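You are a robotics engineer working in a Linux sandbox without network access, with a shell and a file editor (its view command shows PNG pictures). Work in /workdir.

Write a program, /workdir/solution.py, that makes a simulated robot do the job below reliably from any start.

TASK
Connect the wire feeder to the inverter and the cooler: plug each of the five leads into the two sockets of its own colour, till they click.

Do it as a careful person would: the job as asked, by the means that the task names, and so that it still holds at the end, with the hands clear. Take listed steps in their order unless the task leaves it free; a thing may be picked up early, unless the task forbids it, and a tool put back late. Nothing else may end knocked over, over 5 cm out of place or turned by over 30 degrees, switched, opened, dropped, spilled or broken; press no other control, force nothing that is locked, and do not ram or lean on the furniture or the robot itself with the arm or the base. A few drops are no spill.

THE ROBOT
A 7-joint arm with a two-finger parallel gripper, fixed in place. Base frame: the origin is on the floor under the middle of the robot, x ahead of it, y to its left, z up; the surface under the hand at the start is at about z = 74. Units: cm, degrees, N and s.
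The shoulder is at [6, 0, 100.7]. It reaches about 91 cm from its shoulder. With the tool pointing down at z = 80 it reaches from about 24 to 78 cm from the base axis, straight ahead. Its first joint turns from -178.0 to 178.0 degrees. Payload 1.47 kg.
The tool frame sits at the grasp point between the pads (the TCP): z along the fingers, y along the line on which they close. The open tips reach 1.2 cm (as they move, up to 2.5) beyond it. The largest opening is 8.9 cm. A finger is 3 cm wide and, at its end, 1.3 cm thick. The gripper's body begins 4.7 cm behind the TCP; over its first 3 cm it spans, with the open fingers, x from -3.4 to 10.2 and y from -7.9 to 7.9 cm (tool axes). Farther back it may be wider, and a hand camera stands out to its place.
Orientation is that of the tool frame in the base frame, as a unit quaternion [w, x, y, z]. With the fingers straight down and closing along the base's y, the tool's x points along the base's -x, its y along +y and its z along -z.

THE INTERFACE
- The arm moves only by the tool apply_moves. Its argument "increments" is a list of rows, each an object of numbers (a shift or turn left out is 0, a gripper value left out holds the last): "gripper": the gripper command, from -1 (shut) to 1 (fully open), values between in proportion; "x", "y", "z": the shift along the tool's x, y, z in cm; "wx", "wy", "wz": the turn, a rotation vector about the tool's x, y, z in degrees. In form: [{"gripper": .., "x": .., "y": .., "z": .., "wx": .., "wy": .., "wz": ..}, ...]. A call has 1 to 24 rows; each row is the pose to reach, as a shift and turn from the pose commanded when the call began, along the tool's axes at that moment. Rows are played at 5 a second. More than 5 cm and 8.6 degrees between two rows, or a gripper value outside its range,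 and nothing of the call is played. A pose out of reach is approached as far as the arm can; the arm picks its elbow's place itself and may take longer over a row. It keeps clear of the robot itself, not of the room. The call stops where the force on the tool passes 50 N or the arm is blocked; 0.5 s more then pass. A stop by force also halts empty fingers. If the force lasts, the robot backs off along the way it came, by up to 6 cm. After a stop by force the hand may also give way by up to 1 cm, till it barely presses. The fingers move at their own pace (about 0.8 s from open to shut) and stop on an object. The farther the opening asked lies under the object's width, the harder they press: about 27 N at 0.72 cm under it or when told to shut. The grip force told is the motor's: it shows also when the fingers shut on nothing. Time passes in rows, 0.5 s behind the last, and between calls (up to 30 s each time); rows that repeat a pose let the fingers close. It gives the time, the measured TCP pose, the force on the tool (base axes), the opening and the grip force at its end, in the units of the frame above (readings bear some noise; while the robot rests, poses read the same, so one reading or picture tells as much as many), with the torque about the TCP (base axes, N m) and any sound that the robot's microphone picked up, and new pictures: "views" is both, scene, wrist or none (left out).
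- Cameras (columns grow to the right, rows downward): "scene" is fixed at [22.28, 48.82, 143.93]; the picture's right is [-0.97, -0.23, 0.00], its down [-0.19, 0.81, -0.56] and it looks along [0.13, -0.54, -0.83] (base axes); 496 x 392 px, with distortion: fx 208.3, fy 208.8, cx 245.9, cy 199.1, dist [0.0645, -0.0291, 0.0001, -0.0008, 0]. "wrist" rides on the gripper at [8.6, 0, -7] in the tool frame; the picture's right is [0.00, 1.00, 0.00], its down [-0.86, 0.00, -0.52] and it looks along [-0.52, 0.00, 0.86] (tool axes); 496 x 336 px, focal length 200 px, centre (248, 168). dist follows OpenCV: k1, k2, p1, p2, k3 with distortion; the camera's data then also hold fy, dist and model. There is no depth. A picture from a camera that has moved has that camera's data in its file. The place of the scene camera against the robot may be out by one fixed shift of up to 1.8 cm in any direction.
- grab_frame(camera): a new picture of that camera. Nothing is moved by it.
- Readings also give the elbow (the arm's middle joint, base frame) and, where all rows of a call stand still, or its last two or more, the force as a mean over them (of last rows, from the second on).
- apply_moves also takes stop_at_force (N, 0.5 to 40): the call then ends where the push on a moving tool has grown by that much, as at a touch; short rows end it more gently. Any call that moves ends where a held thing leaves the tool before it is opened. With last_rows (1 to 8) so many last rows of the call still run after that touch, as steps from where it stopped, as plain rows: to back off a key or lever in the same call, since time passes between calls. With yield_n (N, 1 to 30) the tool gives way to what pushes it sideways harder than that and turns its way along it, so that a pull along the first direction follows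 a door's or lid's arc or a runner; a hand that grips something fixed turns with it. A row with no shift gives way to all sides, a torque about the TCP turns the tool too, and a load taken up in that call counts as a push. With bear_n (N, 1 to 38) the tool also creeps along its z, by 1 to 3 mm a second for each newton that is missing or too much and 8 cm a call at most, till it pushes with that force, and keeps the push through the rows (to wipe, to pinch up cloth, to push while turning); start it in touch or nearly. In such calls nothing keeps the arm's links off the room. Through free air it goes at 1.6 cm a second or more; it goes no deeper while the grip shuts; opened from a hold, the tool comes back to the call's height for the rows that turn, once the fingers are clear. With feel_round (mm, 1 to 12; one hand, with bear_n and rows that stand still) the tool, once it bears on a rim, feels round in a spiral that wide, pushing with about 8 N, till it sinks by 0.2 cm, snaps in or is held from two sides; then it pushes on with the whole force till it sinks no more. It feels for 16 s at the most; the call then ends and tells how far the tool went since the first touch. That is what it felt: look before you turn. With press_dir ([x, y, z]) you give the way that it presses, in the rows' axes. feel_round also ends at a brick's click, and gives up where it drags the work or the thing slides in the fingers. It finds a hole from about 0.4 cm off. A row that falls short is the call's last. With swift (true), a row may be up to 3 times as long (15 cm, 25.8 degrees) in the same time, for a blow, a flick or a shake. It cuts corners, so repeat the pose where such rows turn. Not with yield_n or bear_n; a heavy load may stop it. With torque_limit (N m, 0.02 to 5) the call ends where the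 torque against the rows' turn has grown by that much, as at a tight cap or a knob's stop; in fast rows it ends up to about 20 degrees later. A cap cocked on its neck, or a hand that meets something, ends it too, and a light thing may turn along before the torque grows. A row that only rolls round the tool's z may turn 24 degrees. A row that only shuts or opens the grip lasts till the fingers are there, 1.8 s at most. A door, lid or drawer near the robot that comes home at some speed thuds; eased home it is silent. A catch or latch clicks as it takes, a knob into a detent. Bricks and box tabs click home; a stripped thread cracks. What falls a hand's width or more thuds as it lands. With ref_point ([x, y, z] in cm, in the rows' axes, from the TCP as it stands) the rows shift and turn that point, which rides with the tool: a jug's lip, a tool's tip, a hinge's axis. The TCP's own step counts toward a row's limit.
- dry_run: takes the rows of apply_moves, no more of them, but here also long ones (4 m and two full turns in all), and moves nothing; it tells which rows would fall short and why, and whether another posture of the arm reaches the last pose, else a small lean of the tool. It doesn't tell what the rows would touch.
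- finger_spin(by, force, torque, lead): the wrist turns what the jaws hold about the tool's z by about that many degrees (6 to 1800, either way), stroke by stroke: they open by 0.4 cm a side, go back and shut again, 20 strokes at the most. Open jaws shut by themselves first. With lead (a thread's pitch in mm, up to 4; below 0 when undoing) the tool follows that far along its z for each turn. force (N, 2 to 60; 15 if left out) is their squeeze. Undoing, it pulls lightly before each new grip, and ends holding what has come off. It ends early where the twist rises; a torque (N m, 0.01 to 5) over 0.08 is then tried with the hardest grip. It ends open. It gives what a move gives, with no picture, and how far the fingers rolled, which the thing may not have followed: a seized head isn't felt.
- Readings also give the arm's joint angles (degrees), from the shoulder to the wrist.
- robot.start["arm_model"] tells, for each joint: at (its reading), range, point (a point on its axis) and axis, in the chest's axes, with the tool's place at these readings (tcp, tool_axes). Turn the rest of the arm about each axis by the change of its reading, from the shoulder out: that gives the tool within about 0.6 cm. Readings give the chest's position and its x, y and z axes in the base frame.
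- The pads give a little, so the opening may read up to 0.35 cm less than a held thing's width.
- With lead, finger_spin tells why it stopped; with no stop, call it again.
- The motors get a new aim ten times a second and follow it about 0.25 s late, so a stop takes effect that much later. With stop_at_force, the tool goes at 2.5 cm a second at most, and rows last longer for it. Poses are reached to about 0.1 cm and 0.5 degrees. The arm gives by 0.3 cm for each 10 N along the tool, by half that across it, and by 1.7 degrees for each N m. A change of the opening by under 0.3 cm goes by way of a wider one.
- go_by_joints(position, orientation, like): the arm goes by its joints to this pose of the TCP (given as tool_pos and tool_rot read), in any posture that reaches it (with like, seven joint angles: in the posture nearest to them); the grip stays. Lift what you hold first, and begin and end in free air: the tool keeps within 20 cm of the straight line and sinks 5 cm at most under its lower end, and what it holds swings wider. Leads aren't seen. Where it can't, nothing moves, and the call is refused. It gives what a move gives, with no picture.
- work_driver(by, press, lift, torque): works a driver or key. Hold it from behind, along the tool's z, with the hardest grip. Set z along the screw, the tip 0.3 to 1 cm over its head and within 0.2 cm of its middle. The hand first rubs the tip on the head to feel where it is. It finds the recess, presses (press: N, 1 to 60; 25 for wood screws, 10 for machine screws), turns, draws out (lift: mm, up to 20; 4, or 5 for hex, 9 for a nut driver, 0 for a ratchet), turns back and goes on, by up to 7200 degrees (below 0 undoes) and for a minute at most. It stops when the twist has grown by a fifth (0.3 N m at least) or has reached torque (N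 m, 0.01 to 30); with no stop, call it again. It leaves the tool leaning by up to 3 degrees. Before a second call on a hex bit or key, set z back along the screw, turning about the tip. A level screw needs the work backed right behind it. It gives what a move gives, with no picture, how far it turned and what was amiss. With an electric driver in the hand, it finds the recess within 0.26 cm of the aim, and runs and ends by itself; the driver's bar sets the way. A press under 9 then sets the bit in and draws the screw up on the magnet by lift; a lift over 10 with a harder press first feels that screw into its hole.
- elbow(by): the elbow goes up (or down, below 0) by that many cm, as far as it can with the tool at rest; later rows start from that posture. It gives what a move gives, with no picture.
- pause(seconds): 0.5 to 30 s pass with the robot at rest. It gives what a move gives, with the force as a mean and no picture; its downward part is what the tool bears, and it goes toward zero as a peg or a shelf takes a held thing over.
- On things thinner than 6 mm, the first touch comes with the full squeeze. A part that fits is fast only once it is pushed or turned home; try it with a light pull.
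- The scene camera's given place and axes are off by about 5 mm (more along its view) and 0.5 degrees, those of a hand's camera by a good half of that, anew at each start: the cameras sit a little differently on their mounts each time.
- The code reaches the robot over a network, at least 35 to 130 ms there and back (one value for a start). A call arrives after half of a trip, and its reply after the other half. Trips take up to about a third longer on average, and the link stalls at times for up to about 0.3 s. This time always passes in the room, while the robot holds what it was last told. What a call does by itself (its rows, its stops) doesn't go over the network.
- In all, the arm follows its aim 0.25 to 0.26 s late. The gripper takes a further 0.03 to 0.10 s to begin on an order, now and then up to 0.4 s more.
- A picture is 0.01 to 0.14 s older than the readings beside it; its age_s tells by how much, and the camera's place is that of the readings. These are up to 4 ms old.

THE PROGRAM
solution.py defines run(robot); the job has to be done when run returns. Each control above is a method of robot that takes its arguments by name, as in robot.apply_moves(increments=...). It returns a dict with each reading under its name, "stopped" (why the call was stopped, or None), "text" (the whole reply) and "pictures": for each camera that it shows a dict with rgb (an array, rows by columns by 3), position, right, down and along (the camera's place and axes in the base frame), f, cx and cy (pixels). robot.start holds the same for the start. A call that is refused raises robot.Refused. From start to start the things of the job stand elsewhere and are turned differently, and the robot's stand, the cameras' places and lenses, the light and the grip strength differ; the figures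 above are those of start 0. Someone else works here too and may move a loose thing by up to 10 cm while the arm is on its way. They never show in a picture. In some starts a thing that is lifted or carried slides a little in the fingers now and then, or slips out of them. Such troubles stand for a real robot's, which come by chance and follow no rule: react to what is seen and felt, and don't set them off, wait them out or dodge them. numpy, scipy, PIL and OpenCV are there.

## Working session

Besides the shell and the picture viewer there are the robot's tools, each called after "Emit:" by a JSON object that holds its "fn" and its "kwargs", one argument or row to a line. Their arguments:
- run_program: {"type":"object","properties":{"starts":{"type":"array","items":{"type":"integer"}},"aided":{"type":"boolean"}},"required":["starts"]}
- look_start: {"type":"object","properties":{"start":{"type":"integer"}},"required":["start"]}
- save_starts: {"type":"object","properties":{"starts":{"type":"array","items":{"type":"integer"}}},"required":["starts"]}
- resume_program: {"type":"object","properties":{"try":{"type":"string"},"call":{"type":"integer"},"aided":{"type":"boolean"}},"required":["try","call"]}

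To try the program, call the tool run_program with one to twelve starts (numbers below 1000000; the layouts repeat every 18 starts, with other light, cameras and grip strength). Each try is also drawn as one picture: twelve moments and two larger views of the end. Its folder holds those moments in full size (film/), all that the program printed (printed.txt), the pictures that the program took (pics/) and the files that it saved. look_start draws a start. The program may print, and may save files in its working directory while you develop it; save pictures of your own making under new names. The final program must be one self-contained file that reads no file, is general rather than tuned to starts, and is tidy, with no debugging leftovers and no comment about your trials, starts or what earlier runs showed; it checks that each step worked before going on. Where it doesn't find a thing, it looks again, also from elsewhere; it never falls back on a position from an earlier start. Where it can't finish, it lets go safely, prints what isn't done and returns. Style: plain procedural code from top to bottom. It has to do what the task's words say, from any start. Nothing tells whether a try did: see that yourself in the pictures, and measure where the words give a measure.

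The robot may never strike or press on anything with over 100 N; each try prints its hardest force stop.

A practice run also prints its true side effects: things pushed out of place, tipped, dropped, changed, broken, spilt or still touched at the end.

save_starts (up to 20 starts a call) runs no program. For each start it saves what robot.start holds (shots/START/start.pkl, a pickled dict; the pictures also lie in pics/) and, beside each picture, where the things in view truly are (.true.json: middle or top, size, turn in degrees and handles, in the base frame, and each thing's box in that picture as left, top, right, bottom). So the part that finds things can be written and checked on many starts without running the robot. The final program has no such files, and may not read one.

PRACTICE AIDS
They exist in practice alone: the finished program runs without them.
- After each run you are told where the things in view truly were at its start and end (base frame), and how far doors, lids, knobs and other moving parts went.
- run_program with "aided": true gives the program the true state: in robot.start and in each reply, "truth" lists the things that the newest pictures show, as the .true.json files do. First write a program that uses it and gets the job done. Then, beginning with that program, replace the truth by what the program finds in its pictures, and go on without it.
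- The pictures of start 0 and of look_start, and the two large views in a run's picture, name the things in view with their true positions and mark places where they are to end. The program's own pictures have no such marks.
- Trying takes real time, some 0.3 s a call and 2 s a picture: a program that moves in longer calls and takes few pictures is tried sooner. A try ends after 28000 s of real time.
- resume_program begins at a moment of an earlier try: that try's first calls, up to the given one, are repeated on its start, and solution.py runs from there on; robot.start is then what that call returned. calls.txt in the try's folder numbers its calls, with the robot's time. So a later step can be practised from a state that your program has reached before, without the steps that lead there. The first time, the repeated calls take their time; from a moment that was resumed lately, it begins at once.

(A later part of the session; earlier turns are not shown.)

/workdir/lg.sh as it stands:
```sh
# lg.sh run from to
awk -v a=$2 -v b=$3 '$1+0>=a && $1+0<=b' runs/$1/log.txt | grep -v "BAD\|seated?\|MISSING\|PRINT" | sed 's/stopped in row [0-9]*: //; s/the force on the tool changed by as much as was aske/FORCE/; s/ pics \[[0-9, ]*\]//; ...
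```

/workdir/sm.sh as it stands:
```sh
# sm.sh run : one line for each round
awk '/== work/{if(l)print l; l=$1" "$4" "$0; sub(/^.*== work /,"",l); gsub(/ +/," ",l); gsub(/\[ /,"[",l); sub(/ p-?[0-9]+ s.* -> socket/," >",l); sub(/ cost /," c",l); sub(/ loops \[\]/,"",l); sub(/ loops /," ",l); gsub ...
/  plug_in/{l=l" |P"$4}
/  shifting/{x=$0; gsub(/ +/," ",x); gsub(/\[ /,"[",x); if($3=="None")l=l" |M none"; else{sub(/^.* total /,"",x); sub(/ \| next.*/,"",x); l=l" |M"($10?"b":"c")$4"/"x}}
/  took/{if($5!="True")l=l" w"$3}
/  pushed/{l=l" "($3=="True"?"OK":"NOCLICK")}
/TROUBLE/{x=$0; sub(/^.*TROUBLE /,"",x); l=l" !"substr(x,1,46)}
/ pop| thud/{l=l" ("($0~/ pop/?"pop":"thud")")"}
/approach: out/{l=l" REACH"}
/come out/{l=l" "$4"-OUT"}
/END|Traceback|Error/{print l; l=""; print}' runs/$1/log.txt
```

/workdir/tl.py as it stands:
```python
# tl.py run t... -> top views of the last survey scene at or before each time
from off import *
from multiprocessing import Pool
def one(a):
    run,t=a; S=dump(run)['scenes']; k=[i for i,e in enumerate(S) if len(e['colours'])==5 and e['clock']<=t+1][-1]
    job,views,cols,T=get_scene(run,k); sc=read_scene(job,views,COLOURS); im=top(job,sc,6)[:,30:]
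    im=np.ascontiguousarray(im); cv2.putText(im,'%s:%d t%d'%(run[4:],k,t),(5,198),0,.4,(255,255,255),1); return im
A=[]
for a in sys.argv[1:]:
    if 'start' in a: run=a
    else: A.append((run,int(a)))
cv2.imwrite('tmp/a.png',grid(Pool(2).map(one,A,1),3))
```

Emit:
{"fn": "run_program", "kwargs": {
  "starts": [6,8,10,12,13,15,1,19,25,35,29,18],
  "aided": true
}}

```text
start 6: the program ran to its end; ended at 1524 s after 867 calls; force stops 0; side effects: none; picture: runs/017_start6/film.png
truly, at the start (base frame, cm): yellow control lead middle [20.6, 50.9, 74.5]; yellow plug middle [31.0, 56.8, 74.9], turned -75.0 degrees; yellow plug middle [32.6, 51.0, 74.9], turned -75.0 degrees; black power lead middle [27.8, 28.3, 74.6]; black plug middle [32.7, 39.2, 75.1], turned -39.0 degrees; black plug middle [37.4, 35.4, 75.1], turned -39.0 degrees; red water hose middle [40.5, 30.0, 74.5]; red plug middle [44.2, 41.4, 74.8], turned -32.0 degrees; red plug middle [49.3, 38.2, 74.8], turned -32.0 degrees; green gas hose middle [47.9, 20.3, 74.5]; green plug middle [58.2, 26.5, 74.8], turned -73.0 degrees; green plug middle [59.9, 20.8, 74.8], turned -73.0 degrees; blue water hose middle [56.4, 3.1, 74.5]; blue plug middle [61.2, 14.1, 74.8], turned -38.0 degrees; blue plug middle [66.0, 10.4, 74.8], turned -38.0 degrees
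truly, at the end (base frame, cm): yellow control lead middle [35.2, 44.5, 77.4]; yellow plug middle [35.6, 58.9, 79.0], turned -45.0 degrees; yellow plug middle [49.7, 44.8, 79.0], turned -45.0 degrees; black power lead middle [31.2, 48.3, 77.7]; black plug middle [31.7, 62.7, 79.0], turned -43.0 degrees; black plug middle [45.7, 48.7, 79.0], turned -48.0 degrees; red water hose middle [59.1, 19.8, 77.8]; red plug middle [61.4, 33.1, 79.0], turned -44.0 degrees; red plug middle [72.5, 22.0, 79.0], turned -47.0 degrees; green gas hose middle [39.0, 40.4, 78.2]; green plug middle [39.5, 55.0, 79.0], turned -43.0 degrees; green plug middle [53.5, 41.0, 79.0], turned -47.0 degrees; blue water hose middle [55.3, 23.6, 77.5]; blue plug middle [57.6, 37.0, 79.0], turned -43.0 degrees; blue plug middle [68.6, 25.9, 79.0], turned -46.0 degrees; brass tip holder middle [5.4, 59.1, 76.5], turned -45.0 degrees

start 8: the program ran to its end; ended at 1687 s after 879 calls; force stops 0; side effects: none; picture: runs/017_start8/film.png
truly, at the start (base frame, cm): yellow control lead middle [29.6, 40.6, 74.5]; yellow plug middle [30.0, 52.6, 74.9], turned -16.0 degrees; yellow plug middle [35.7, 50.9, 74.9], turned -16.0 degrees; black power lead middle [34.8, 32.9, 74.6]; black plug middle [37.6, 44.5, 75.1], turned -28.0 degrees; black plug middle [42.9, 41.7, 75.1], turned -28.0 degrees; red water hose middle [38.9, 21.6, 74.8]; red plug middle [44.0, 32.4, 74.9], turned -39.0 degrees; red plug middle [48.2, 28.9, 74.9], turned -37.0 degrees; green gas hose middle [47.2, 22.7, 74.5]; green plug middle [56.7, 29.9, 74.8], turned -68.0 degrees; green plug middle [59.1, 24.4, 74.8], turned -68.0 degrees; blue water hose middle [49.8, 5.2, 74.5]; blue plug middle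 [57.0, 14.8, 74.8], turned -52.0 degrees; blue plug middle [60.8, 10.1, 74.8], turned -51.0 degrees
truly, at the end (base frame, cm): yellow control lead middle [35.2, 44.6, 77.3]; yellow plug middle [35.6, 58.9, 79.0], turned -44.0 degrees; yellow plug middle [49.7, 44.8, 79.0], turned -46.0 degrees; black power lead middle [31.3, 48.3, 77.7]; black plug middle [31.7, 62.8, 79.0], turned -43.0 degrees; black plug middle [45.8, 48.7, 79.0], turned -47.0 degrees; green gas hose middle [39.0, 40.4, 78.2]; green plug middle [39.5, 55.0, 79.0], turned -43.0 degrees; blue peg board middle [-3.5, 68.0, 75.3], turned -45.0 degrees; leaflet middle [25.4, 95.4, 87.3], turned -45.0 degrees

start 10: the program ran to its end; ended at 1499 s after 910 calls; force stops 0; side effects: none; picture: runs/017_start10/film.png
truly, at the start (base frame, cm): yellow control lead middle [8.5, 57.6, 74.5]; yellow plug middle [16.5, 66.6, 74.9], turned -56.0 degrees; yellow plug middle [19.9, 61.6, 74.9], turned -56.0 degrees; black power lead middle [17.6, 38.9, 74.6]; black plug middle [28.0, 44.8, 75.1], turned -75.0 degrees; black plug middle [29.6, 39.0, 75.1], turned -75.0 degrees; red water hose middle [36.4, 21.4, 74.8]; red plug middle [36.1, 33.2, 74.9], turned -13.0 degrees; red plug middle [40.4, 32.5, 74.9], turned -6.0 degrees; green gas hose middle [43.0, 23.7, 74.5]; green plug middle [53.6, 29.4, 74.8], turned -75.0 degrees; green plug middle [55.0, 23.6, 74.8], turned -77.0 degrees; blue water hose middle [47.6, 3.6, 74.5]; blue plug middle [52.9, 14.4, 74.8], turned -40.0 degrees; blue plug middle [57.5, 10.5, 74.8], turned -40.0 degrees
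truly, at the end (base frame, cm): yellow control lead middle [28.3, 44.2, 77.8]; yellow plug middle [28.6, 58.9, 79.0], turned -43.0 degrees; yellow plug middle [42.6, 44.8, 79.0], turned -45.0 degrees; black power lead middle [24.2, 48.3, 77.7]; black plug middle [24.7, 62.7, 79.0], turned -43.0 degrees; black plug middle [38.7, 48.7, 79.0], turned -47.0 degrees; red water hose middle [52.1, 19.8, 77.6]; red plug middle [54.3, 33.1, 79.0], turned -45.0 degrees; red plug middle [65.4, 22.0, 79.0], turned -46.0 degrees; green gas hose middle [32.0, 40.5, 77.8]; green plug middle [32.5, 54.9, 79.0], turned -42.0 degrees; green plug middle [46.5, 41.0, 79.0], turned -47.0 degrees; blue water hose middle [48.1, 23.6, 77.9]; blue plug middle [50.5, 37.0, 79.0], turned -44.0 degrees; blue plug middle [61.5, 25.9, 79.0], turned -46.0 degrees; brass tip holder middle [-1.7, 59.1, 76.5], turned -45.0 degrees

start 12: the program ran to its end; ended at 1362 s after 779 calls; force stops 0; side effects: none; picture: runs/017_start12/film.png
truly, at the start (base frame, cm): yellow control lead middle [44.9, 12.0, 74.5]; yellow plug middle [56.4, 15.4, 74.9], turned -88.0 degrees; yellow plug middle [56.6, 9.4, 74.9], turned -88.0 degrees; black power lead middle [51.1, -1.0, 74.6]; black plug middle [62.9, 1.4, 75.1], turned -93.0 degrees; black plug middle [62.5, -4.6, 75.1], turned -93.0 degrees; red water hose middle [48.6, -14.6, 74.5]; red plug middle [59.1, -8.9, 74.8], turned -76.0 degrees; red plug middle [60.6, -14.7, 74.8], turned -76.0 degrees; green gas hose middle [48.8, -32.9, 74.5]; green plug middle [59.4, -27.2, 74.8], turned -76.0 degrees; green plug middle [60.8, -33.1, 74.8], turned -76.0 degrees; blue water hose middle [42.5, -43.8, 74.5]; blue plug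 middle [54.0, -40.3, 74.8], turned -88.0 degrees; blue plug middle [54.2, -46.3, 74.8], turned -88.0 degrees
truly, at the end (base frame, cm): yellow control lead middle [56.2, 1.5, 78.4]; yellow plug middle [66.8, 11.4, 79.1], turned -89.0 degrees; yellow plug middle [66.8, -8.5, 79.0], turned -91.0 degrees; black power lead middle [56.2, 7.1, 77.6]; black plug middle [66.8, 16.9, 79.0], turned -88.0 degrees; black plug middle [66.8, -2.9, 79.0], turned -93.0 degrees; red water hose middle [55.8, -32.8, 77.4]; red plug middle [66.8, -25.1, 79.0], turned -89.0 degrees; red plug middle [66.8, -40.7, 78.9], turned -91.0 degrees; green gas hose middle [56.1, -4.0, 78.2]; green plug middle [66.8, 5.9, 79.0], turned -87.0 degrees; green plug middle [66.8, -13.9, 79.0], turned -93.0 degrees; blue water hose middle [55.7, -27.4, 77.8]; blue plug middle [66.8, -19.6, 79.0], turned -88.0 degrees; blue plug middle [66.8, -35.2, 79.0], turned -92.0 degrees

start 13: the program ran to its end; ended at 1355 s after 736 calls; force stops 0; side effects: none; picture: runs/017_start13/film.png
truly, at the start (base frame, cm): yellow control lead middle [49.5, 24.5, 74.5]; yellow plug middle [61.5, 23.7, 74.9], turned -108.0 degrees; yellow plug middle [59.6, 18.0, 74.9], turned -108.0 degrees; black power lead middle [42.2, 4.3, 74.6]; black plug middle [53.2, -0.2, 75.1], turned -127.0 degrees; black plug middle [49.6, -5.0, 75.1], turned -127.0 degrees; red water hose middle [51.3, -12.6, 74.5]; red plug middle [63.2, -11.6, 74.8], turned -100.0 degrees; red plug middle [62.2, -17.6, 74.8], turned -100.0 degrees; green gas hose middle [41.6, -22.2, 74.5]; green plug middle [53.3, -25.0, 74.8], turned -118.0 degrees; green plug middle [50.5, -30.3, 74.8], turned -118.0 degrees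; blue water hose middle [49.2, -37.1, 74.5]; blue plug middle [61.2, -37.6, 74.8], turned -107.0 degrees; blue plug middle [59.5, -43.4, 74.8], turned -107.0 degrees
truly, at the end (base frame, cm): yellow control lead middle [56.2, 1.5, 78.5]; yellow plug middle [66.8, 11.4, 79.0], turned -90.0 degrees; yellow plug middle [66.8, -8.5, 79.0], turned -91.0 degrees; black power lead middle [56.3, 7.0, 77.6]; black plug middle [66.8, 16.9, 79.0], turned -88.0 degrees; black plug middle [66.8, -2.9, 79.0], turned -92.0 degrees; red water hose middle [55.8, -32.9, 77.6]; red plug middle [66.8, -25.0, 79.0], turned -90.0 degrees; red plug middle [66.8, -40.7, 79.0], turned -91.0 degrees; green gas hose middle [56.2, -4.1, 78.2]; green plug middle [66.8, 5.9, 79.0], turned -88.0 degrees; green plug middle [66.8, -14.0, 79.0], turned -91.0 degrees; blue water hose middle [55.7, -27.4, 77.9]; blue plug middle [66.8, -19.6, 79.0], turned -88.0 degrees; blue plug middle [66.8, -35.2, 79.0], turned -92.0 degrees; brass tip holder middle [45.6, 33.0, 76.5], turned -90.0 degrees

start 15: the program ran to its end; ended at 1481 s after 916 calls; force stops 0; side effects: none; picture: runs/017_start15/film.png
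truly, at the start (base frame, cm): yellow control lead middle [35.5, 28.5, 74.5]; yellow plug middle [47.6, 28.2, 74.9], turned -106.0 degrees; yellow plug middle [45.9, 22.4, 74.9], turned -106.0 degrees; black power lead middle [34.7, 5.8, 74.6]; black plug middle [44.5, 12.7, 75.1], turned -70.0 degrees; black plug middle [46.6, 7.1, 75.1], turned -69.0 degrees; red water hose middle [36.7, -8.0, 74.5]; red plug middle [45.5, 0.2, 74.8], turned -62.0 degrees; red plug middle [48.4, -5.1, 74.8], turned -62.0 degrees; green gas hose middle [42.0, -19.2, 74.5]; green plug middle [53.9, -18.3, 74.8], turned -100.0 degrees; green plug middle [52.9, -24.2, 74.8], turned -100.0 degrees; blue water hose middle [37.5, -26.8, 74.5]; blue plug middle [49.2, -29.2, 74.8], turned -116.0 degrees; blue plug middle [46.6, -34.6, 74.8], turned -116.0 degrees
truly, at the end (base frame, cm): yellow control lead middle [46.2, 11.4, 78.3]; yellow plug middle [56.8, 21.4, 79.1], turned -89.0 degrees; yellow plug middle [56.8, 1.5, 79.0], turned -91.0 degrees; black power lead middle [46.3, 17.0, 77.6]; black plug middle [56.8, 26.9, 79.0], turned -88.0 degrees; black plug middle [56.8, 7.1, 79.0], turned -92.0 degrees; red water hose middle [45.8, -22.8, 77.6]; red plug middle [56.8, -15.0, 79.0], turned -90.0 degrees; red plug middle [56.8, -30.7, 78.9], turned -91.0 degrees; green gas hose middle [46.2, 6.0, 78.0]; green plug middle [56.8, 15.9, 79.0], turned -88.0 degrees; green plug middle [56.8, -3.9, 79.0], turned -92.0 degrees; blue water hose middle [45.7, -17.4, 77.9]; blue plug middle [56.8, -9.6, 79.0], turned -88.0 degrees; blue plug middle [56.8, -25.2, 79.0], turned -92.0 degrees

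start 1: the program ran to its end; ended at 3305 s after 1909 calls; force stops 0; side effects: none; picture: runs/017_start1/film.png
truly, at the start (base frame, cm): yellow control lead middle [35.9, 32.9, 74.4]; yellow plug middle [42.6, 38.6, 74.9], turned -32.0 degrees; yellow plug middle [47.7, 35.4, 74.9], turned -33.0 degrees; black power lead middle [34.5, 18.3, 74.8]; black plug middle [36.2, 30.0, 75.1], turned -24.0 degrees; black plug middle [42.1, 27.9, 75.1], turned -25.0 degrees; red water hose middle [36.5, 14.6, 74.6]; red plug middle [44.5, 22.9, 75.0], turned -57.0 degrees; red plug middle [46.4, 20.8, 74.8], turned -45.0 degrees; green gas hose middle [50.2, 13.0, 74.5]; green plug middle [54.8, 24.0, 74.8], turned -37.0 degrees; green plug middle [58.8, 21.3, 74.8], turned -33.0 degrees; blue water hose middle [57.1, 4.7, 74.5]; blue plug middle [65.6, 13.2, 74.8], turned -60.0 degrees; blue plug middle [68.6, 8.0, 74.8], turned -59.0 degrees
truly, at the end (base frame, cm): yellow control lead middle [38.4, 35.7, 76.9]; yellow plug middle [39.2, 48.2, 79.0], turned -43.0 degrees; yellow plug middle [53.2, 34.2, 79.1], turned -45.0 degrees; black power lead middle [49.9, 24.9, 79.0]; black plug middle [44.8, 23.5, 76.3], turned 7.0 degrees; black plug middle [49.5, 37.8, 79.0], turned 140.0 degrees; red water hose middle [60.9, 14.0, 78.6]; red plug middle [64.6, 22.4, 79.0], turned -48.0 degrees; red plug middle [75.8, 11.5, 79.0], turned -51.0 degrees; green gas hose middle [42.6, 30.1, 76.9]; green plug middle [43.1, 44.4, 79.0], turned -43.0 degrees; green plug middle [57.0, 30.4, 78.9], turned -48.0 degrees; blue water hose middle [58.8, 13.1, 77.3]; blue plug middle [61.1, 26.3, 78.9], turned -43.0 degrees; blue plug middle [72.1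, 15.3, 78.9], turned -47.0 degrees

start 19: the program ran to its end; ended at 2693 s after 1614 calls; force stops 0; side effects: none; picture: runs/017_start19/film.png
truly, at the start (base frame, cm): yellow control lead middle [35.9, 32.9, 74.4]; yellow plug middle [42.6, 38.6, 74.9], turned -32.0 degrees; yellow plug middle [47.7, 35.4, 74.9], turned -33.0 degrees; black power lead middle [34.5, 18.3, 74.8]; black plug middle [36.2, 30.0, 75.1], turned -24.0 degrees; black plug middle [42.1, 27.9, 75.1], turned -25.0 degrees; red water hose middle [36.5, 14.6, 74.6]; red plug middle [44.5, 22.9, 75.0], turned -57.0 degrees; red plug middle [46.4, 20.8, 74.8], turned -45.0 degrees; green gas hose middle [50.2, 13.0, 74.5]; green plug middle [54.8, 24.0, 74.8], turned -37.0 degrees; green plug middle [58.8, 21.3, 74.8], turned -33.0 degrees; blue water hose middle [57.1, 4.7, 74.5]; blue plug middle [65.6, 13.2, 74.8], turned -60.0 degrees; blue plug middle [68.6, 8.0, 74.8], turned -59.0 degrees
truly, at the end (base frame, cm): yellow control lead middle [38.4, 35.7, 76.8]; yellow plug middle [39.2, 48.3, 79.0], turned -43.0 degrees; yellow plug middle [53.2, 34.2, 79.0], turned -46.0 degrees; black power lead middle [35.1, 37.3, 77.8]; black plug middle [35.3, 52.1, 79.0], turned -42.0 degrees; black plug middle [49.3, 38.1, 78.9], turned -47.0 degrees; red water hose middle [62.6, 11.0, 77.8]; red plug middle [65.0, 22.5, 79.0], turned 137.0 degrees; red plug middle [76.0, 11.4, 79.1], turned -48.0 degrees; green gas hose middle [42.6, 29.9, 78.2]; green plug middle [43.0, 44.4, 79.0], turned -44.0 degrees; green plug middle [57.1, 30.3, 79.0], turned -46.0 degrees; blue water hose middle [58.4, 13.8, 76.8]; blue plug middle [61.1, 26.3, 79.0], turned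 -43.0 degrees; blue plug middle [72.1, 15.3, 78.9], turned -48.0 degrees; blue peg board middle [0.1, 57.3, 75.3], turned -45.0 degrees

start 25: the program ran to its end; ended at 2602 s after 1517 calls; force stops 0; side effects: none; picture: runs/017_start25/film.png
truly, at the start (base frame, cm): yellow control lead middle [19.1, 37.5, 74.5]; yellow plug middle [27.0, 46.5, 74.9], turned -56.0 degrees; yellow plug middle [30.4, 41.6, 74.9], turned -56.0 degrees; black power lead middle [30.3, 35.0, 74.6]; black plug middle [40.8, 40.7, 75.1], turned -76.0 degrees; black plug middle [42.3, 34.9, 75.1], turned -76.0 degrees; red water hose middle [45.3, 18.2, 74.7]; red plug middle [51.0, 28.9, 74.8], turned -43.0 degrees; red plug middle [55.7, 24.1, 74.9], turned -45.0 degrees; green gas hose middle [46.9, 14.2, 74.7]; green plug middle [58.6, 16.2, 74.9], turned -95.0 degrees; green plug middle [58.5, 11.0, 74.8], turned -92.0 degrees; blue water hose middle [67.5, -2.4, 74.5]; blue plug middle [72.1, 8.7, 74.8], turned -37.0 degrees; blue plug middle [76.9, 5.1, 74.8], turned -37.0 degrees
truly, at the end (base frame, cm): yellow control lead middle [38.3, 33.9, 78.8]; yellow plug middle [39.1, 48.3, 79.0], turned -44.0 degrees; yellow plug middle [53.2, 34.3, 79.1], turned -47.0 degrees; black power lead middle [36.7, 36.6, 77.3]; black plug middle [35.3, 52.1, 79.0], turned -41.0 degrees; black plug middle [49.4, 37.7, 79.0], turned -39.0 degrees; red water hose middle [61.5, 11.5, 77.0]; red plug middle [64.9, 22.5, 78.9], turned -45.0 degrees; red plug middle [75.7, 11.3, 79.0], turned -49.0 degrees; green gas hose middle [45.3, 32.0, 78.9]; green plug middle [43.0, 44.1, 79.0], turned -40.0 degrees; green plug middle [56.9, 30.5, 79.0], turned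 -52.0 degrees; blue water hose middle [58.7, 13.0, 78.2]; blue plug middle [61.1, 26.3, 79.0], turned -43.0 degrees; blue plug middle [72.1, 15.3, 79.0], turned -47.0 degrees

start 35: the program ran to its end; ended at 1753 s after 1006 calls; force stops 0; side effects: none; picture: runs/017_start35/film.png
truly, at the start (base frame, cm): yellow control lead middle [33.2, 26.3, 74.5]; yellow plug middle [44.8, 23.2, 74.9], turned -120.0 degrees; yellow plug middle [41.8, 18.0, 74.9], turned -119.0 degrees; black power lead middle [32.1, 6.5, 74.9]; black plug middle [41.6, 12.2, 75.4], turned 130.0 degrees; black plug middle [43.3, 8.7, 75.2], turned 93.0 degrees; red water hose middle [37.2, -2.5, 74.5]; red plug middle [49.3, -2.3, 74.8], turned -104.0 degrees; red plug middle [47.8, -8.0, 74.8], turned -103.0 degrees; green gas hose middle [41.0, -15.8, 74.5]; green plug middle [53.0, -16.0, 74.8], turned -105.0 degrees; green plug middle [51.5, -21.8, 74.8], turned -105.0 degrees; blue water hose middle [29.8, -37.1, 74.5]; blue plug middle [39.7, -30.4, 74.8], turned -70.0 degrees; blue plug middle [41.7, -36.0, 74.8], turned -70.0 degrees
truly, at the end (base frame, cm): yellow control lead middle [46.2, 6.4, 78.8]; yellow plug middle [56.8, -3.5, 79.0], turned -91.0 degrees; black power lead middle [46.2, 11.9, 78.2]; red water hose middle [45.9, -28.5, 78.9]; red plug middle [56.8, -20.1, 79.0], turned -88.0 degrees; red plug middle [56.8, -35.7, 78.9], turned -91.0 degrees; green gas hose middle [46.1, 1.1, 78.5]; green plug middle [56.8, -8.9, 79.0], turned -92.0 degrees; blue water hose middle [45.7, -22.3, 77.6]; blue plug middle [56.8, -14.6, 78.9], turned -89.0 degrees; blue plug middle [56.8, -30.2, 79.0], turned -92.0 degrees

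start 29: the program ran to its end; ended at 1546 s after 894 calls; force stops 0; side effects: none; picture: runs/017_start29/film.png
truly, at the start (base frame, cm): yellow control lead middle [12.9, 41.7, 74.5]; yellow plug middle [19.5, 51.8, 74.9], turned -48.0 degrees; yellow plug middle [23.5, 47.4, 74.9], turned -47.0 degrees; black power lead middle [31.3, 35.0, 74.6]; black plug middle [38.3, 44.6, 75.1], turned -50.0 degrees; black plug middle [42.1, 40.0, 75.1], turned -50.0 degrees; red water hose middle [34.7, 17.5, 74.5]; red plug middle [39.8, 28.3, 74.8], turned -40.0 degrees; red plug middle [44.4, 24.5, 74.8], turned -40.0 degrees; green gas hose middle [52.0, 13.9, 74.5]; green plug middle [56.4, 25.0, 74.8], turned -36.0 degrees; green plug middle [61.3, 21.5, 74.8], turned -36.0 degrees; blue water hose middle [59.4, 5.4, 74.5]; blue plug middle [64.2, 16.4, 74.8], turned -38.0 degrees; blue plug middle [68.9, 12.7, 74.8], turned -38.0 degrees
truly, at the end (base frame, cm): yellow control lead middle [31.5, 40.8, 78.4]; yellow plug middle [32.1, 55.4, 79.0], turned -45.0 degrees; yellow plug middle [46.2, 41.3, 79.0], turned -46.0 degrees; black power lead middle [27.7, 44.8, 77.6]; black plug middle [28.2, 59.2, 79.0], turned -43.0 degrees; black plug middle [42.2, 45.2, 79.0], turned -48.0 degrees; red water hose middle [55.5, 16.2, 77.8]; red plug middle [57.9, 29.6, 79.0], turned -44.0 degrees; red plug middle [68.9, 18.5, 79.0], turned -47.0 degrees; green gas hose middle [35.5, 37.0, 77.9]; green plug middle [36.0, 51.4, 79.0], turned -43.0 degrees; green plug middle [50.0, 37.4, 79.0], turned -47.0 degrees; blue water hose middle [51.7, 20.1, 77.5]; blue plug middle [54.0, 33.4, 79.0], turned -43.0 degrees; blue plug middle [65.0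, 22.4, 79.0], turned -47.0 degrees; blue peg board middle [-7.0, 64.4, 75.3], turned -45.0 degrees

start 18: the program ran to its end; ended at 1299 s after 762 calls; force stops 0; side effects: none; picture: runs/017_start18/film.png
truly, at the start (base frame, cm): yellow control lead middle [14.1, 37.2, 74.5]; yellow plug middle [23.0, 45.3, 74.9], turned -62.0 degrees; yellow plug middle [25.8, 40.0, 74.9], turned -62.0 degrees; black power lead middle [26.9, 27.0, 74.6]; black plug middle [35.4, 35.4, 75.1], turned -60.0 degrees; black plug middle [38.4, 30.2, 75.1], turned -60.0 degrees; red water hose middle [40.6, 23.8, 74.5]; red plug middle [50.1, 31.1, 74.8], turned -67.0 degrees; red plug middle [52.4, 25.6, 74.8], turned -66.0 degrees; green gas hose middle [49.8, 3.9, 74.5]; green plug middle [54.7, 14.9, 74.8], turned -38.0 degrees; green plug middle [59.4, 11.1, 74.8], turned -38.0 degrees; blue water hose middle [57.0, -0.7, 74.5]; blue plug middle [64.7, 8.5, 74.8], turned -55.0 degrees; blue plug middle [68.2, 3.6, 74.8], turned -55.0 degrees
truly, at the end (base frame, cm): yellow control lead middle [35.2, 37.2, 78.3]; yellow plug middle [35.6, 51.8, 79.0], turned -44.0 degrees; yellow plug middle [49.7, 37.7, 79.0], turned -46.0 degrees; black power lead middle [31.3, 41.2, 77.6]; black plug middle [31.7, 55.7, 79.0], turned -43.0 degrees; black plug middle [45.7, 41.7, 79.0], turned -48.0 degrees; red water hose middle [59.1, 12.8, 77.5]; red plug middle [61.4, 26.1, 79.0], turned -45.0 degrees; red plug middle [72.5, 15.0, 78.9], turned -47.0 degrees; green gas hose middle [39.0, 33.4, 78.0]; green plug middle [39.5, 47.9, 79.0], turned -42.0 degrees; green plug middle [53.5, 33.9, 79.0], turned -47.0 degrees; blue water hose middle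 [55.2, 16.5, 77.9]; blue plug middle [57.6, 29.9, 79.0], turned -43.0 degrees; blue plug middle [68.6, 18.9, 79.0], turned -47.0 degrees
```

```bash
cd /workdir && for s in 1 19 25; do echo "--- $s"; sh sm.sh 017_start$s; done; for s in 6 8 10 12 13 15 35 29 18; do echo "--- $s $(sh sm.sh 017_start$s | wc -l)"; sh sm.sh 017_start$s | grep '!\|REACH\|pop\|thud\|END'; done
```

```text
--- 1
48 green [2.8 8.1 0.8] y9 > 2 c3.4 [black, blue, red, yellow]  |Mb0.0/0.5 to [-0.2 6.7 0.8] y0
119 green [7.4 6.7 0.8] y-3 > 5 c5.8 [black, blue, red, yellow]  |Mb0.0/1.3 to [4.4 15.8 0.8] y0
199 blue [18. 8.1 0.8] y-15 > 6 c0.0  |P0.0 OK
278 blue [19.9 10. 0.9] y-49 > 8 c0.0  |P0.0 OK
366 black [-14.6 16.7 1.1] y21 > 0 c16.0 [yellow] TRAP |Mc3.4/6.4 to [-14.7 22.7 1.2] y21 w0.71
448 black [-9.4 18.1 1.1] y26 > 3 c10.7 [yellow]  |Mb0.0/0.2 to [-9.4 21.1 1.1] y1
515 yellow [-16.2 6.2 0.9] y13 > 1 c0.0  |P0.0 OK
604 yellow [-16.5 9.2 0.9] y-27 > 4 c1.2  |P1.3 OK
695 black [-16.5 23. 1.1] y12 > 0 c8.0  |P1.2 NOCLICK !it doesn't click
817 green [1.5 15.3 0.8] y-4 > 2 c6.8  |P0.7 OK
906 green [-2.3 11.5 0.9] y-51 > 5 c1.6  |P1.6 OK
998 red [-7.5 26.4 0.8] y-30 > 9 c14.9  |P5.0 OK
1090 red [1.9 15.5 0.9] y77 > 7 c16.0 TRAP |Mb2.1/14.3 to [6.4 23. 1. ] y95
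1158 red [6.4 22.2 0.9] y91 > 7 c6.7  |P4.0 OK
1236 black [3.1 28.9 1.1] y106 > 0 c22.2  |Mc4.1/11.7 to [1.6 19.9 1.2] y106 w0.69
1321 black [1.7 18.1 1.2] y75 > 0 c22.8  |Mb6.4/9.8 to [1.8 15.1 1.1] y49
1409 black [1.5 15.3 1.2] y59 > 0 c13.6  |P2.7 !the lead is held back on the way
1498 black [-0.7 18.3 1.2] y73 > 0 c13.1  |P2.3 !the lead is held back on the way
1594 black [-1.3 21.8 1.2] y88 > 0 c12.6  |P2.1 !the lead is held back on the way
1688 black [-4.5 22.1 1.2] y94 > 0 c12.9  |P1.9 !the lead is held back on the way
1770 black [-2.8 19.3 1.2] y79 > 0 c13.1  |P2.1 !the lead is held back on the way
1850 black [-0.3 19.9 1.2] y76 > 0 c12.2  |P1.7 !the lead is held back on the way
1932 black [2.2 20.1 1.3] y76 > 0 c12.0  |P1.7 !the lead is held back on the way
2035 black [1.4 23.8 1.3] y93 > 3 c10.2  |P0.2 OK
2125 black [-8. 19.5 2. ] y138 > 0 c12.0  |Mc3.9/10.0 to [-1.9 24. 2.1] y107 w0.72
2199 black [0.6 27.4 2.1] y144 > 0 c16.0  |Mb1.0/14.2 to [-0.8 24.3 1.1] y154
2275 black [3.6 27.2 1.8] y149 > 0 c16.0  |Mb0.0/13.3 to [2.1 24.1 1.1] y157
2358 black [12. 25.8 1.7] y-174 > 0 c16.0  |Mb0.0/10.6 to [4.5 15.3 1.1] y-142
2429 black [6.6 21.9 2.2] y170 > 0 c16.0  |Mb0.0/13.7 to [3.6 21.9 1.1] y169
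2491 black [5.4 21.8 2.2] y164 > 0 c16.0  |Mb0.0/13.8 to [8.3 23.3 1.1] y161
2560 black [6.1 22.4 1.7] y154 > 0 c12.0  |Mb2.3/15.6 to [2.9 23.9 1.1] y148
2637 black [3.8 22.2 2.3] y153 > 0 c12.0  |Mb1.0/13.8 to [0.8 23.7 1.1] y144
2717 black [2.6 21.7 2.4] y147 > 0 c12.0  |Mb1.0/13.5 to [1.1 24.7 1.1] y133
2797 black [3.2 22. 2.5] y157 > 0 c12.0  |Mb1.0/14.3 to [6.2 23.5 1.1] y153
2863 black [5.6 22.9 2.3] y166 > 0 c12.0  |Mb1.0/14.3 to [2.6 24.3 1.1] y158
2924 black [3.6 22.3 2.3] y153 > 0 c12.0  |Mb1.0/13.8 to [0.6 23.8 1.1] y144
3007 black [2.2 21.7 2.4] y145 > 0 c12.0  |Mb1.0/13.4 to [0.7 24.7 1.1] y130
3087 black [2.5 21.8 2.5] y152 > 0 c12.0  |Mb1.0/14.0 to [-2. 24.8 1.1] y132
3164 black [-1.4 18. 2.8] y155 > 0 c12.0  |Mb1.8/14.4 to [-1.4 24. 1.1] y120
3244 black [-1.7 17.5 2.8] y153 > 0 c12.0  |Mb1.0/7.3 to [-1.8 25. 1.1] y110
3304.9 END plugged [1, 2, 3, 4, 5, 6, 7, 8, 9]
--- 19
51 green [2.8 8.2 0.8] y8 > 2 c2.6 [black, blue, red, yellow]  |Mb0.0/0.5 to [-0.2 6.7 0.8] y0
124 green [7.4 6.9 0.8] y-4 > 5 c5.6 [black, blue, red, yellow]  |Mb0.0/1.3 to [4.4 15.9 0.8] y0
205 green [4.9 14.9 0.8] y5 > 5 c20.1 [black, blue, red, yellow]  |Mc3.4/3.9 to [6.4 19.4 0.8] y5 w0.61
273 blue [17.9 8.1 0.8] y-15 > 6 c0.0  |P0.0 OK
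342 blue [20. 10.2 0.8] y-49 > 8 c0.2  |P0.1 OK
417 black [-14.7 16.7 1.2] y21 > 0 c16.0 [yellow] TRAP |Mc3.4/6.4 to [-14.7 22.7 1.2] y21 w0.71
483 black [-9.3 17.2 1.1] y26 > 3 c8.1 [yellow]  |Mb0.0/0.3 to [-9.3 20.2 1.1] y1
552 yellow [-16.2 6.1 0.9] y13 > 1 c0.0  |P0.0 OK
635 yellow [-16.6 9.3 0.9] y-28 > 4 c1.2  |P1.2 OK
720 black [-17.1 23.1 1.1] y17 > 0 c8.5  |P1.6 OK
814 black [-11.1 17.1 1.1] y-75 > 3 c16.0  |Mb14.8/22.8 to [-6.6 18.6 1.1] y-80 w2.19
891 black [-9. 17.5 1.1] y-82 > 3 c6.0  |P1.2 OK
971 green [2. 18.5 0.8] y-4 > 2 c0.9  |P1.3 OK
1057 green [1.1 15.5 0.8] y-74 > 5 c1.6  |P1.6 OK
1140 red [-15.8 22.3 0.9] y-105 > 9 c23.0  |Mc4.1/16.0 to [-17.3 23.8 0.9] y-106 w0.96
1197 red [-17.2 24. 0.9] y-110 > 9 c23.0  |Mb0.0/10.9 to [-20.2 24. 0.8] y-86
1273 red [-19.5 24.7 0.8] y-122 > 9 c22.9  |Mb0.0/11.3 to [-22.5 24.7 0.8] y-97
1356 red [-22.2 25.4 0.8] y-133 > 9 c22.9  |Mb0.1/12.1 to [-26.6 24. 0.8] y-109
1421 red [-26.4 24.7 0.9] y-151 > 9 c22.9  |Mb0.0/12.3 to [-23.5 24.7 0.8] y-127
1488 red [-23.4 24.9 1. ] y-131 > 9 c22.9  |Mb0.0/11.6 to [-26.5 24.9 0.8] y-107
1549 red [-26.5 25.6 0.8] y-148 > 9 c22.9  |Mb0.0/12.1 to [-26.5 22.7 0.8] y-123
1609 red [-26. 23.8 1. ] y-151 > 9 c22.9  |Mb0.0/12.3 to [-29.1 23.8 0.8] y-128
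1673 red [-29.1 24.8 0.8] y-161 > 9 c22.9  |Mb0.5/13.0 to [-29. 21.9 0.8] y-132
1733 red [-29.1 22.8 0.8] y-167 > 9 c22.9  |Mb0.0/13.1 to [-33.6 21.4 0.8] y-142
1813 red [-33.6 22. 0.8] y176 > 9 c22.9  |Mb0.1/5.2 to [-36.6 22.1 0.8] y150
1890 red [-36.5 21.9 0.8] y163 > 9 c22.8 TRAP |Mb0.8/5.6 to [-35. 24.9 0.8] y138
1965 red [-34.8 24.5 0.9] y163 > 9 c10.7  |P0.0 NOCLICK !it doesn't click
2141 red [-31. 21.4 0.8] y175 > 9 c22.7 TRAP |Mb1.2/22.2 to [-31.1 24.5 0.8] y150
2218 red [-35.6 22.4 1.7] y129 > 9 c6.4  |P0.1 OK
2304 red [13.9 15.3 1.5] y67 > 7 c12.0  |Mb0.8/5.2 to [5. 19.8 0.8] y87
2368 red [9.4 19.1 0.8] y76 > 7 c16.0 TRAP |Mb5.0/8.9 to [7.9 23.6 0.8] y90
2426 red [19.5 10.5 0.8] y42 > 7 c16.0 TRAP |Mc3.5/17.2 to [16.6 22.6 0.9] y109 w0.62 (thud)
2493 red [21.1 11.8 0.8] y50 > 7 c16.0 TRAP |P4.2 !no grip: the fingers stopped 0.4 cm short and 
2553 red [24.1 9.4 0.8] y25 > 7 c3.5  |P4.8 !it slipped out of the fingers
2615 red [21.8 10.3 1.9] y42 > 7 c16.0 TRAP |P4.3 OK
2692.8 END plugged [0, 1, 2, 3, 4, 5, 6, 7, 8, 9]
--- 25
46 yellow [-26.9 12.8 0.9] y-10 > 4 c3.4 [black]  |Mb0.7/3.0 to [-14.9 20.3 0.9] y0
146 black [-18.9 5.9 1.1] y-29 > 0 c0.0  |P0.0 OK
246 black [-16.6 9.8 1.1] y-47 > 3 c0.8  |P1.3 OK
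341 red [-3.3 7.2 0.8] y2 > 7 c16.0 [blue, green, yellow]  |Mb0.0/2.6 to [-7.8 22.2 0.8] y0
411 blue [25.9 6.7 0.8] y8 > 6 c0.0 [green, red, yellow]  |Mb0.0/1.1 to [28.9 14.3 0.8] y0
475 red [-0.2 16.8 0.8] y16 > 9 c4.2  |P0.0 !it slipped out of the fingers
532 yellow [-14.9 19.6 0.9] y-19 > 4 c8.4  |P1.2 OK
618 yellow [-25.4 16.7 1. ] y77 > 1 c16.0 TRAP |Mc4.5/10.0 to [-23.9 24.2 1. ] y99 w0.55
684 yellow [-23.9 21. 0.9] y91 > 1 c9.3  |P9.7 OK
756 red [-0.4 16.8 0.8] y18 > 9 c4.2  |P0.0 OK
829 red [6.6 17.7 0.9] y78 > 7 c6.3  |P0.8 OK
909 green [10.2 12.4 0.9] y54 > 2 c16.0  |Mb4.0/6.8 to [11.7 19.9 0.8] y28
977 green [9.4 18.5 0.8] y67 > 2 c10.2  |P5.0 !the lead is held back on the way
1059 green [6. 18.4 1. ] y75 > 2 c13.5  |P2.5 !the lead is held back on the way
1146 blue [28.6 14.2 0.8] y4 > 6 c9.1  |Mb0.7/1.2 to [25.7 18.7 0.8] y0
1217 blue [25.7 18.5 0.8] y0 > 6 c7.3  |P0.0 OK
1291 blue [24. 15.6 0.9] y-66 > 8 c14.5  |Mb1.6/5.2 to [31.5 9.6 0.8] y-57
1376 blue [26.8 10.7 0.9] y-55 > 8 c16.0  |Mb7.2/11.2 to [31.3 10.7 0.9] y-58
1464 blue [26.7 11.2 0.9] y-57 > 8 c12.0  |Mb5.7/8.4 to [32.7 9.6 0.8] y-58
1548 blue [26. 11.1 0.9] y-54 > 8 c12.0  |Mb13.4/17.9 to [30.5 14.1 0.9] y-64
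1638 blue [25.2 12.8 0.9] y-60 > 8 c12.0  |Mb7.2/13.1 to [29.7 15.8 0.9] y-70
1724 blue [26.8 15.2 0.9] y-75 > 8 c2.3  |P2.3 OK
1799 green [1.2 20.1 0.8] y102 > 2 c11.6  |P2.8 OK
1875 green [-7. 10.5 4.3] y121 > 5 c12.0  |Mc10.5/26.5 to [-5.6 16.5 4.2] y101 w0.62
1937 green [9.7 11. 1.6] y-38 > 5 c16.0 TRAP |Mc4.1/6.0 to [2.2 9.5 1.6] y-30 w0.62
2014 green [9.1 13.5 2.1] y-69 > 5 c16.0 TRAP |Mc3.9/8.4 to [1.6 10.5 2.1] y-57 w0.86
2082 green [-21.9 14.9 0.8] y107 > 5 c16.0 TRAP |Mb8.1/27.6 to [-9.9 22.4 0.8] y37 w1.73 !it slipped out of the fingers
2176 green [-14. 20. 1.2] y-151 > 5 c16.0 TRAP |Mb1.7/11.3 to [-2. 17. 1.2] y-142
2246 green [-4.7 15.2 1.2] y-103 > 5 c5.6  |P1.6 !the lead is held back on the way
2329 green [-2.8 13.3 1.1] y-86 > 5 c5.7  |P1.6 !the lead is held back on the way
2416 green [-2.8 13.1 1.1] y-76 > 5 c1.7  |P1.7 !the lead is held back on the way
2501 green [-2.7 13.2 1.1] y-74 > 5 c1.8  |P1.7 OK
2602.1 END plugged [0, 1, 2, 3, 4, 5, 6, 7, 8, 9]
--- 6 20
1524.0 END plugged [0, 1, 2, 3, 4, 5, 6, 7, 8, 9]
--- 8 20
226 yellow [-25.1 10.1 0.9] y28 > 1 c0.4  |P0.0 REACH |P2.5 OK
1687.2 END plugged [0, 1, 2, 3, 4, 5, 6, 7, 8, 9]
--- 10 20
947 yellow [-23.8 10.6 0.9] y56 > 1 c8.7  |P2.3 REACH |P4.9 OK
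1499.1 END plugged [0, 1, 2, 3, 4, 5, 6, 7, 8, 9]
--- 12 18
1362.4 END plugged [0, 1, 2, 3, 4, 5, 6, 7, 8, 9]
--- 13 17
1354.5 END plugged [0, 1, 2, 3, 4, 5, 6, 7, 8, 9]
--- 15 21
1480.9 END plugged [0, 1, 2, 3, 4, 5, 6, 7, 8, 9]
--- 35 23
1752.5 END plugged [0, 1, 2, 3, 4, 5, 6, 7, 8, 9]
--- 29 20
559 blue [20.1 9.9 0.8] y-49 > 8 c1.3  |P1.2 NOCLICK !it doesn't click
1162 red [-1.8 19.6 0.9] y38 > 9 c9.9  |P3.0 !no grip: the fingers stopped 0.3 cm short and 
1546.1 END plugged [0, 1, 2, 3, 4, 5, 6, 7, 8, 9]
--- 18 17
1298.7 END plugged [0, 1, 2, 3, 4, 5, 6, 7, 8, 9]
```

```bash
cd /workdir && sh lg.sh 017_start1 696 817; echo; sh lg.sh 017_start19 1966 2141; echo; sh lg.sh 017_start29 560 720; echo;  sh lg.sh 017_start25 476 532; echo; sh lg.sh 017_start1 1410 1500; export OMP_NUM_THREADS=1; python3 tl.py 017_start1 695 817 906 998 1090 1236 1409 2035 2125 2358 2717 3244
```

```text
 710.8 scene 17 plugged [1, 4, 6, 8]
 710.8 black [-9.4 21.1 1.1] y7 p-0 s1.09 f0.91 n7 err [-0.2 0. -0. 0.2 0. ]
 710.8 black [-16.5 23. 1.1] y12 p-0 s1.08 f0.89 n5 err [-0.2 -0. 0. 0.3 0. ]
 710.8 plug_in cost 1.2 wind -1 open 3.9 body 1 roll -0.0 at [-16.3 24.3 3. ] back 0.6
 736.0 took 2.26 firm True lean 21 short -0.06
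 764.3 . None REACH [-31. 4.4 6.9] F [-2.9, -1.9, 0.3] w 2.26 [176, -72, -97, 115, -95, 68, -111]
 767.2 . None REACH [-30.9 5.5 7.1] F [-0.6, -0.9, -1.1] w 2.26 [175, -82, -90, 115, -98, 80, -113]
 768.0 . None REACH [-30.9 5.5 7.1] F [-0.2, 0.0, -0.9] w 2.26 [175, -82, -90, 115, -98, 80, -113]
 768.9 . None REACH [-30.9 5.5 7.1] F [0.1, -0.4, -0.9] w 2.26 [175, -84, -89, 115, -99, 82, -113]
 769.7 . None REACH [-30.9 5.5 7.1] F [0.4, 0.0, -1.5] w 2.26 [175, -84, -89, 115, -99, 82, -113]
 770.6 . None REACH [-30.9 5.4 7.1] F [0.3, 0.2, -1.2] w 2.26 [175, -85, -88, 115, -100, 83, -113]
 771.4 . None REACH [-30.9 5.5 7. ] F [0.5, -0.8, -0.5] w 2.26 [175, -85, -88, 115, -100, 83, -113]
 772.3 . None REACH [-30.9 5.4 7. ] F [-0.4, 0.0, -0.8] w 2.26 [175, -85, -88, 115, -100, 83, -113]
 772.3 pushed False tip err [0.08, -1.05, -0.08]
 772.3 lay at [-19.7 24.3 3. ]
 798.7 !! TROUBLE it doesn't click

1975.9 scene 53 plugged [0, 1, 2, 3, 4, 5, 6, 8]
1975.9 red [-34.9 24.6 0.9] y164 p0 s1.09 f0.92 n19 err [-0. -0.1 -0.1 0.6 0.4]
1975.9 red [-21.3 24.4 1.2] y-165 p-10 s1.11 f0.86 n19 err [-0.1 -0.1 -0.1 2.4 0.2]
1975.9 plug_in cost 0.0 wind 1 open 2.8 body 1 roll 0.0 at [-34.5 23.2 3. ] back 0.6
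1998.0 took 1.72 firm True lean 21 short 0.07
2036.6 . it sank and bears again, or is held from two sides; [27. 3.5 7.6] F [-1.3, -1.0, -0.3] w 1.68
2075.2 . it sank and bears again, or is held from two sides; [27. 3.7 7.5] F [-0.9, -0.1, -0.3] w 1.68
2077.2 pushed False tip err [0.14, -0.81, 0.6]
2077.2 lay at [-35.5 20.5 3. ]
2109.5 . FORCE [-35.5 20.4 3.4] F [-0.1, 1.5, 2.5] w 1.68
2111.6 . FORCE [-35.5 20.5 3.4] F [0.0, 1.5, 2.1] w 1.68
2128.0 !! TROUBLE it doesn't click

 573.9 scene 13 plugged [0, 2, 3, 6]
 573.9 blue [20.1 9.9 0.9] y-49 p-1 s0.96 f0.91 n19 err [-0.1 -0. -0. 0.2 0.8]
 573.9 plug_in cost 1.2 wind 1 open 3.3 body 1 roll 0.0 at [19.4 10.7 3. ] back 0.2
 594.9 took 1.73 firm True lean 21 short 0.58
 607.9 . the held thing left the tool; the commanded pose is [20.8 4.1 7.6] F [-0.3, -0.5, -0.2] w 0.0
 661.5 pushed False tip err [-0.34, 0.56, 1.07]
 661.5 lay at [21. 7.7 3. ]
 679.2 !! TROUBLE it doesn't click
 689.7 scene 14 plugged [0, 2, 3, 6]
 689.7 == work blue [18.1 3.7 0.9] y-24 p0 s0.87 f0.91 n19 -> socket 8 cost 0.0 loops [] 
 702.2 scene 15 plugged [0, 2, 3, 6]
 702.2 blue [18.1 3.7 0.9] y-24 p-0 s0.87 f0.92 n19 err [-0.2 -0. 0. 0.2 0.3]
 702.2 plug_in cost 0.0 wind 1 open 2.8 body 1 roll 0.0 at [17.5 4.9 3. ] back 0.6

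 489.1 scene 11 plugged [0, 3]
 489.1 red [-0.2 16.8 0.8] y16 p0 s1.03 f0.92 n13 err [ 0. -0. -0. -0.2 -1. ]
 489.1 red [-8.8 21.2 0.8] y31 p0 s0.99 f0.89 n9 err [-0.1 -0. 0.1 0.3 0. ]
 489.1 plug_in cost 0.0 wind 1 open 2.8 body 1 roll 0.0 at [ 0.2 18.2 3. ] back 0.6
 506.5 took 1.67 firm True lean 21 short 0.20
 509.1 . the held thing left the tool; the commanded pose is [ 0. 18.2 7.5] F [-0.1, 0.8, -0.4] w 0.0
 519.3 !! TROUBLE it slipped out of the fingers
 532.0 scene 12 plugged [0, 3]
 532.0 == work yellow [-14.9 19.6 0.9] y-19 p0 s0.98 f0.90 n9 -> socket 4 cost 8.4 loops [] 

1423.2 scene 33 plugged [1, 2, 4, 5, 6, 7, 8, 9]
1423.2 black [ 0.9 23.3 1.3] y115 p-5 s1.13 f0.90 n19 err [-0.2 -0.1 -0. -2.6 0.6]
1423.2 black [ 1.6 15.3 1.2] y59 p3 s1.05 f0.91 n18 err [-0.2 -0. -0.1 2.1 -0.4]
1423.2 plug_in cost 2.7 wind 1 open 3.3 body 1 roll 16.993390631794068 at [ 3.1 16.2 3. ] back 1.0
1450.5 took 2.33 firm True lean 21 short -0.08
1461.9 . the force on the tool changed by as much as was ask [-13.1 12.1 10. ] F [4.6, -3.5, -2.5] w 2.33
1463.1 lay at [ 1.1 19.8 2.9]
1486.0 !! TROUBLE the lead is held back on the way
1498.3 scene 34 plugged [1, 2, 4, 5, 6, 7, 8, 9]
1498.3 == work black [-0.7 18.3 1.2] y73 p2 s1.04 f0.90 n19 -> socket 0 cost 13.1 loops [] 
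```

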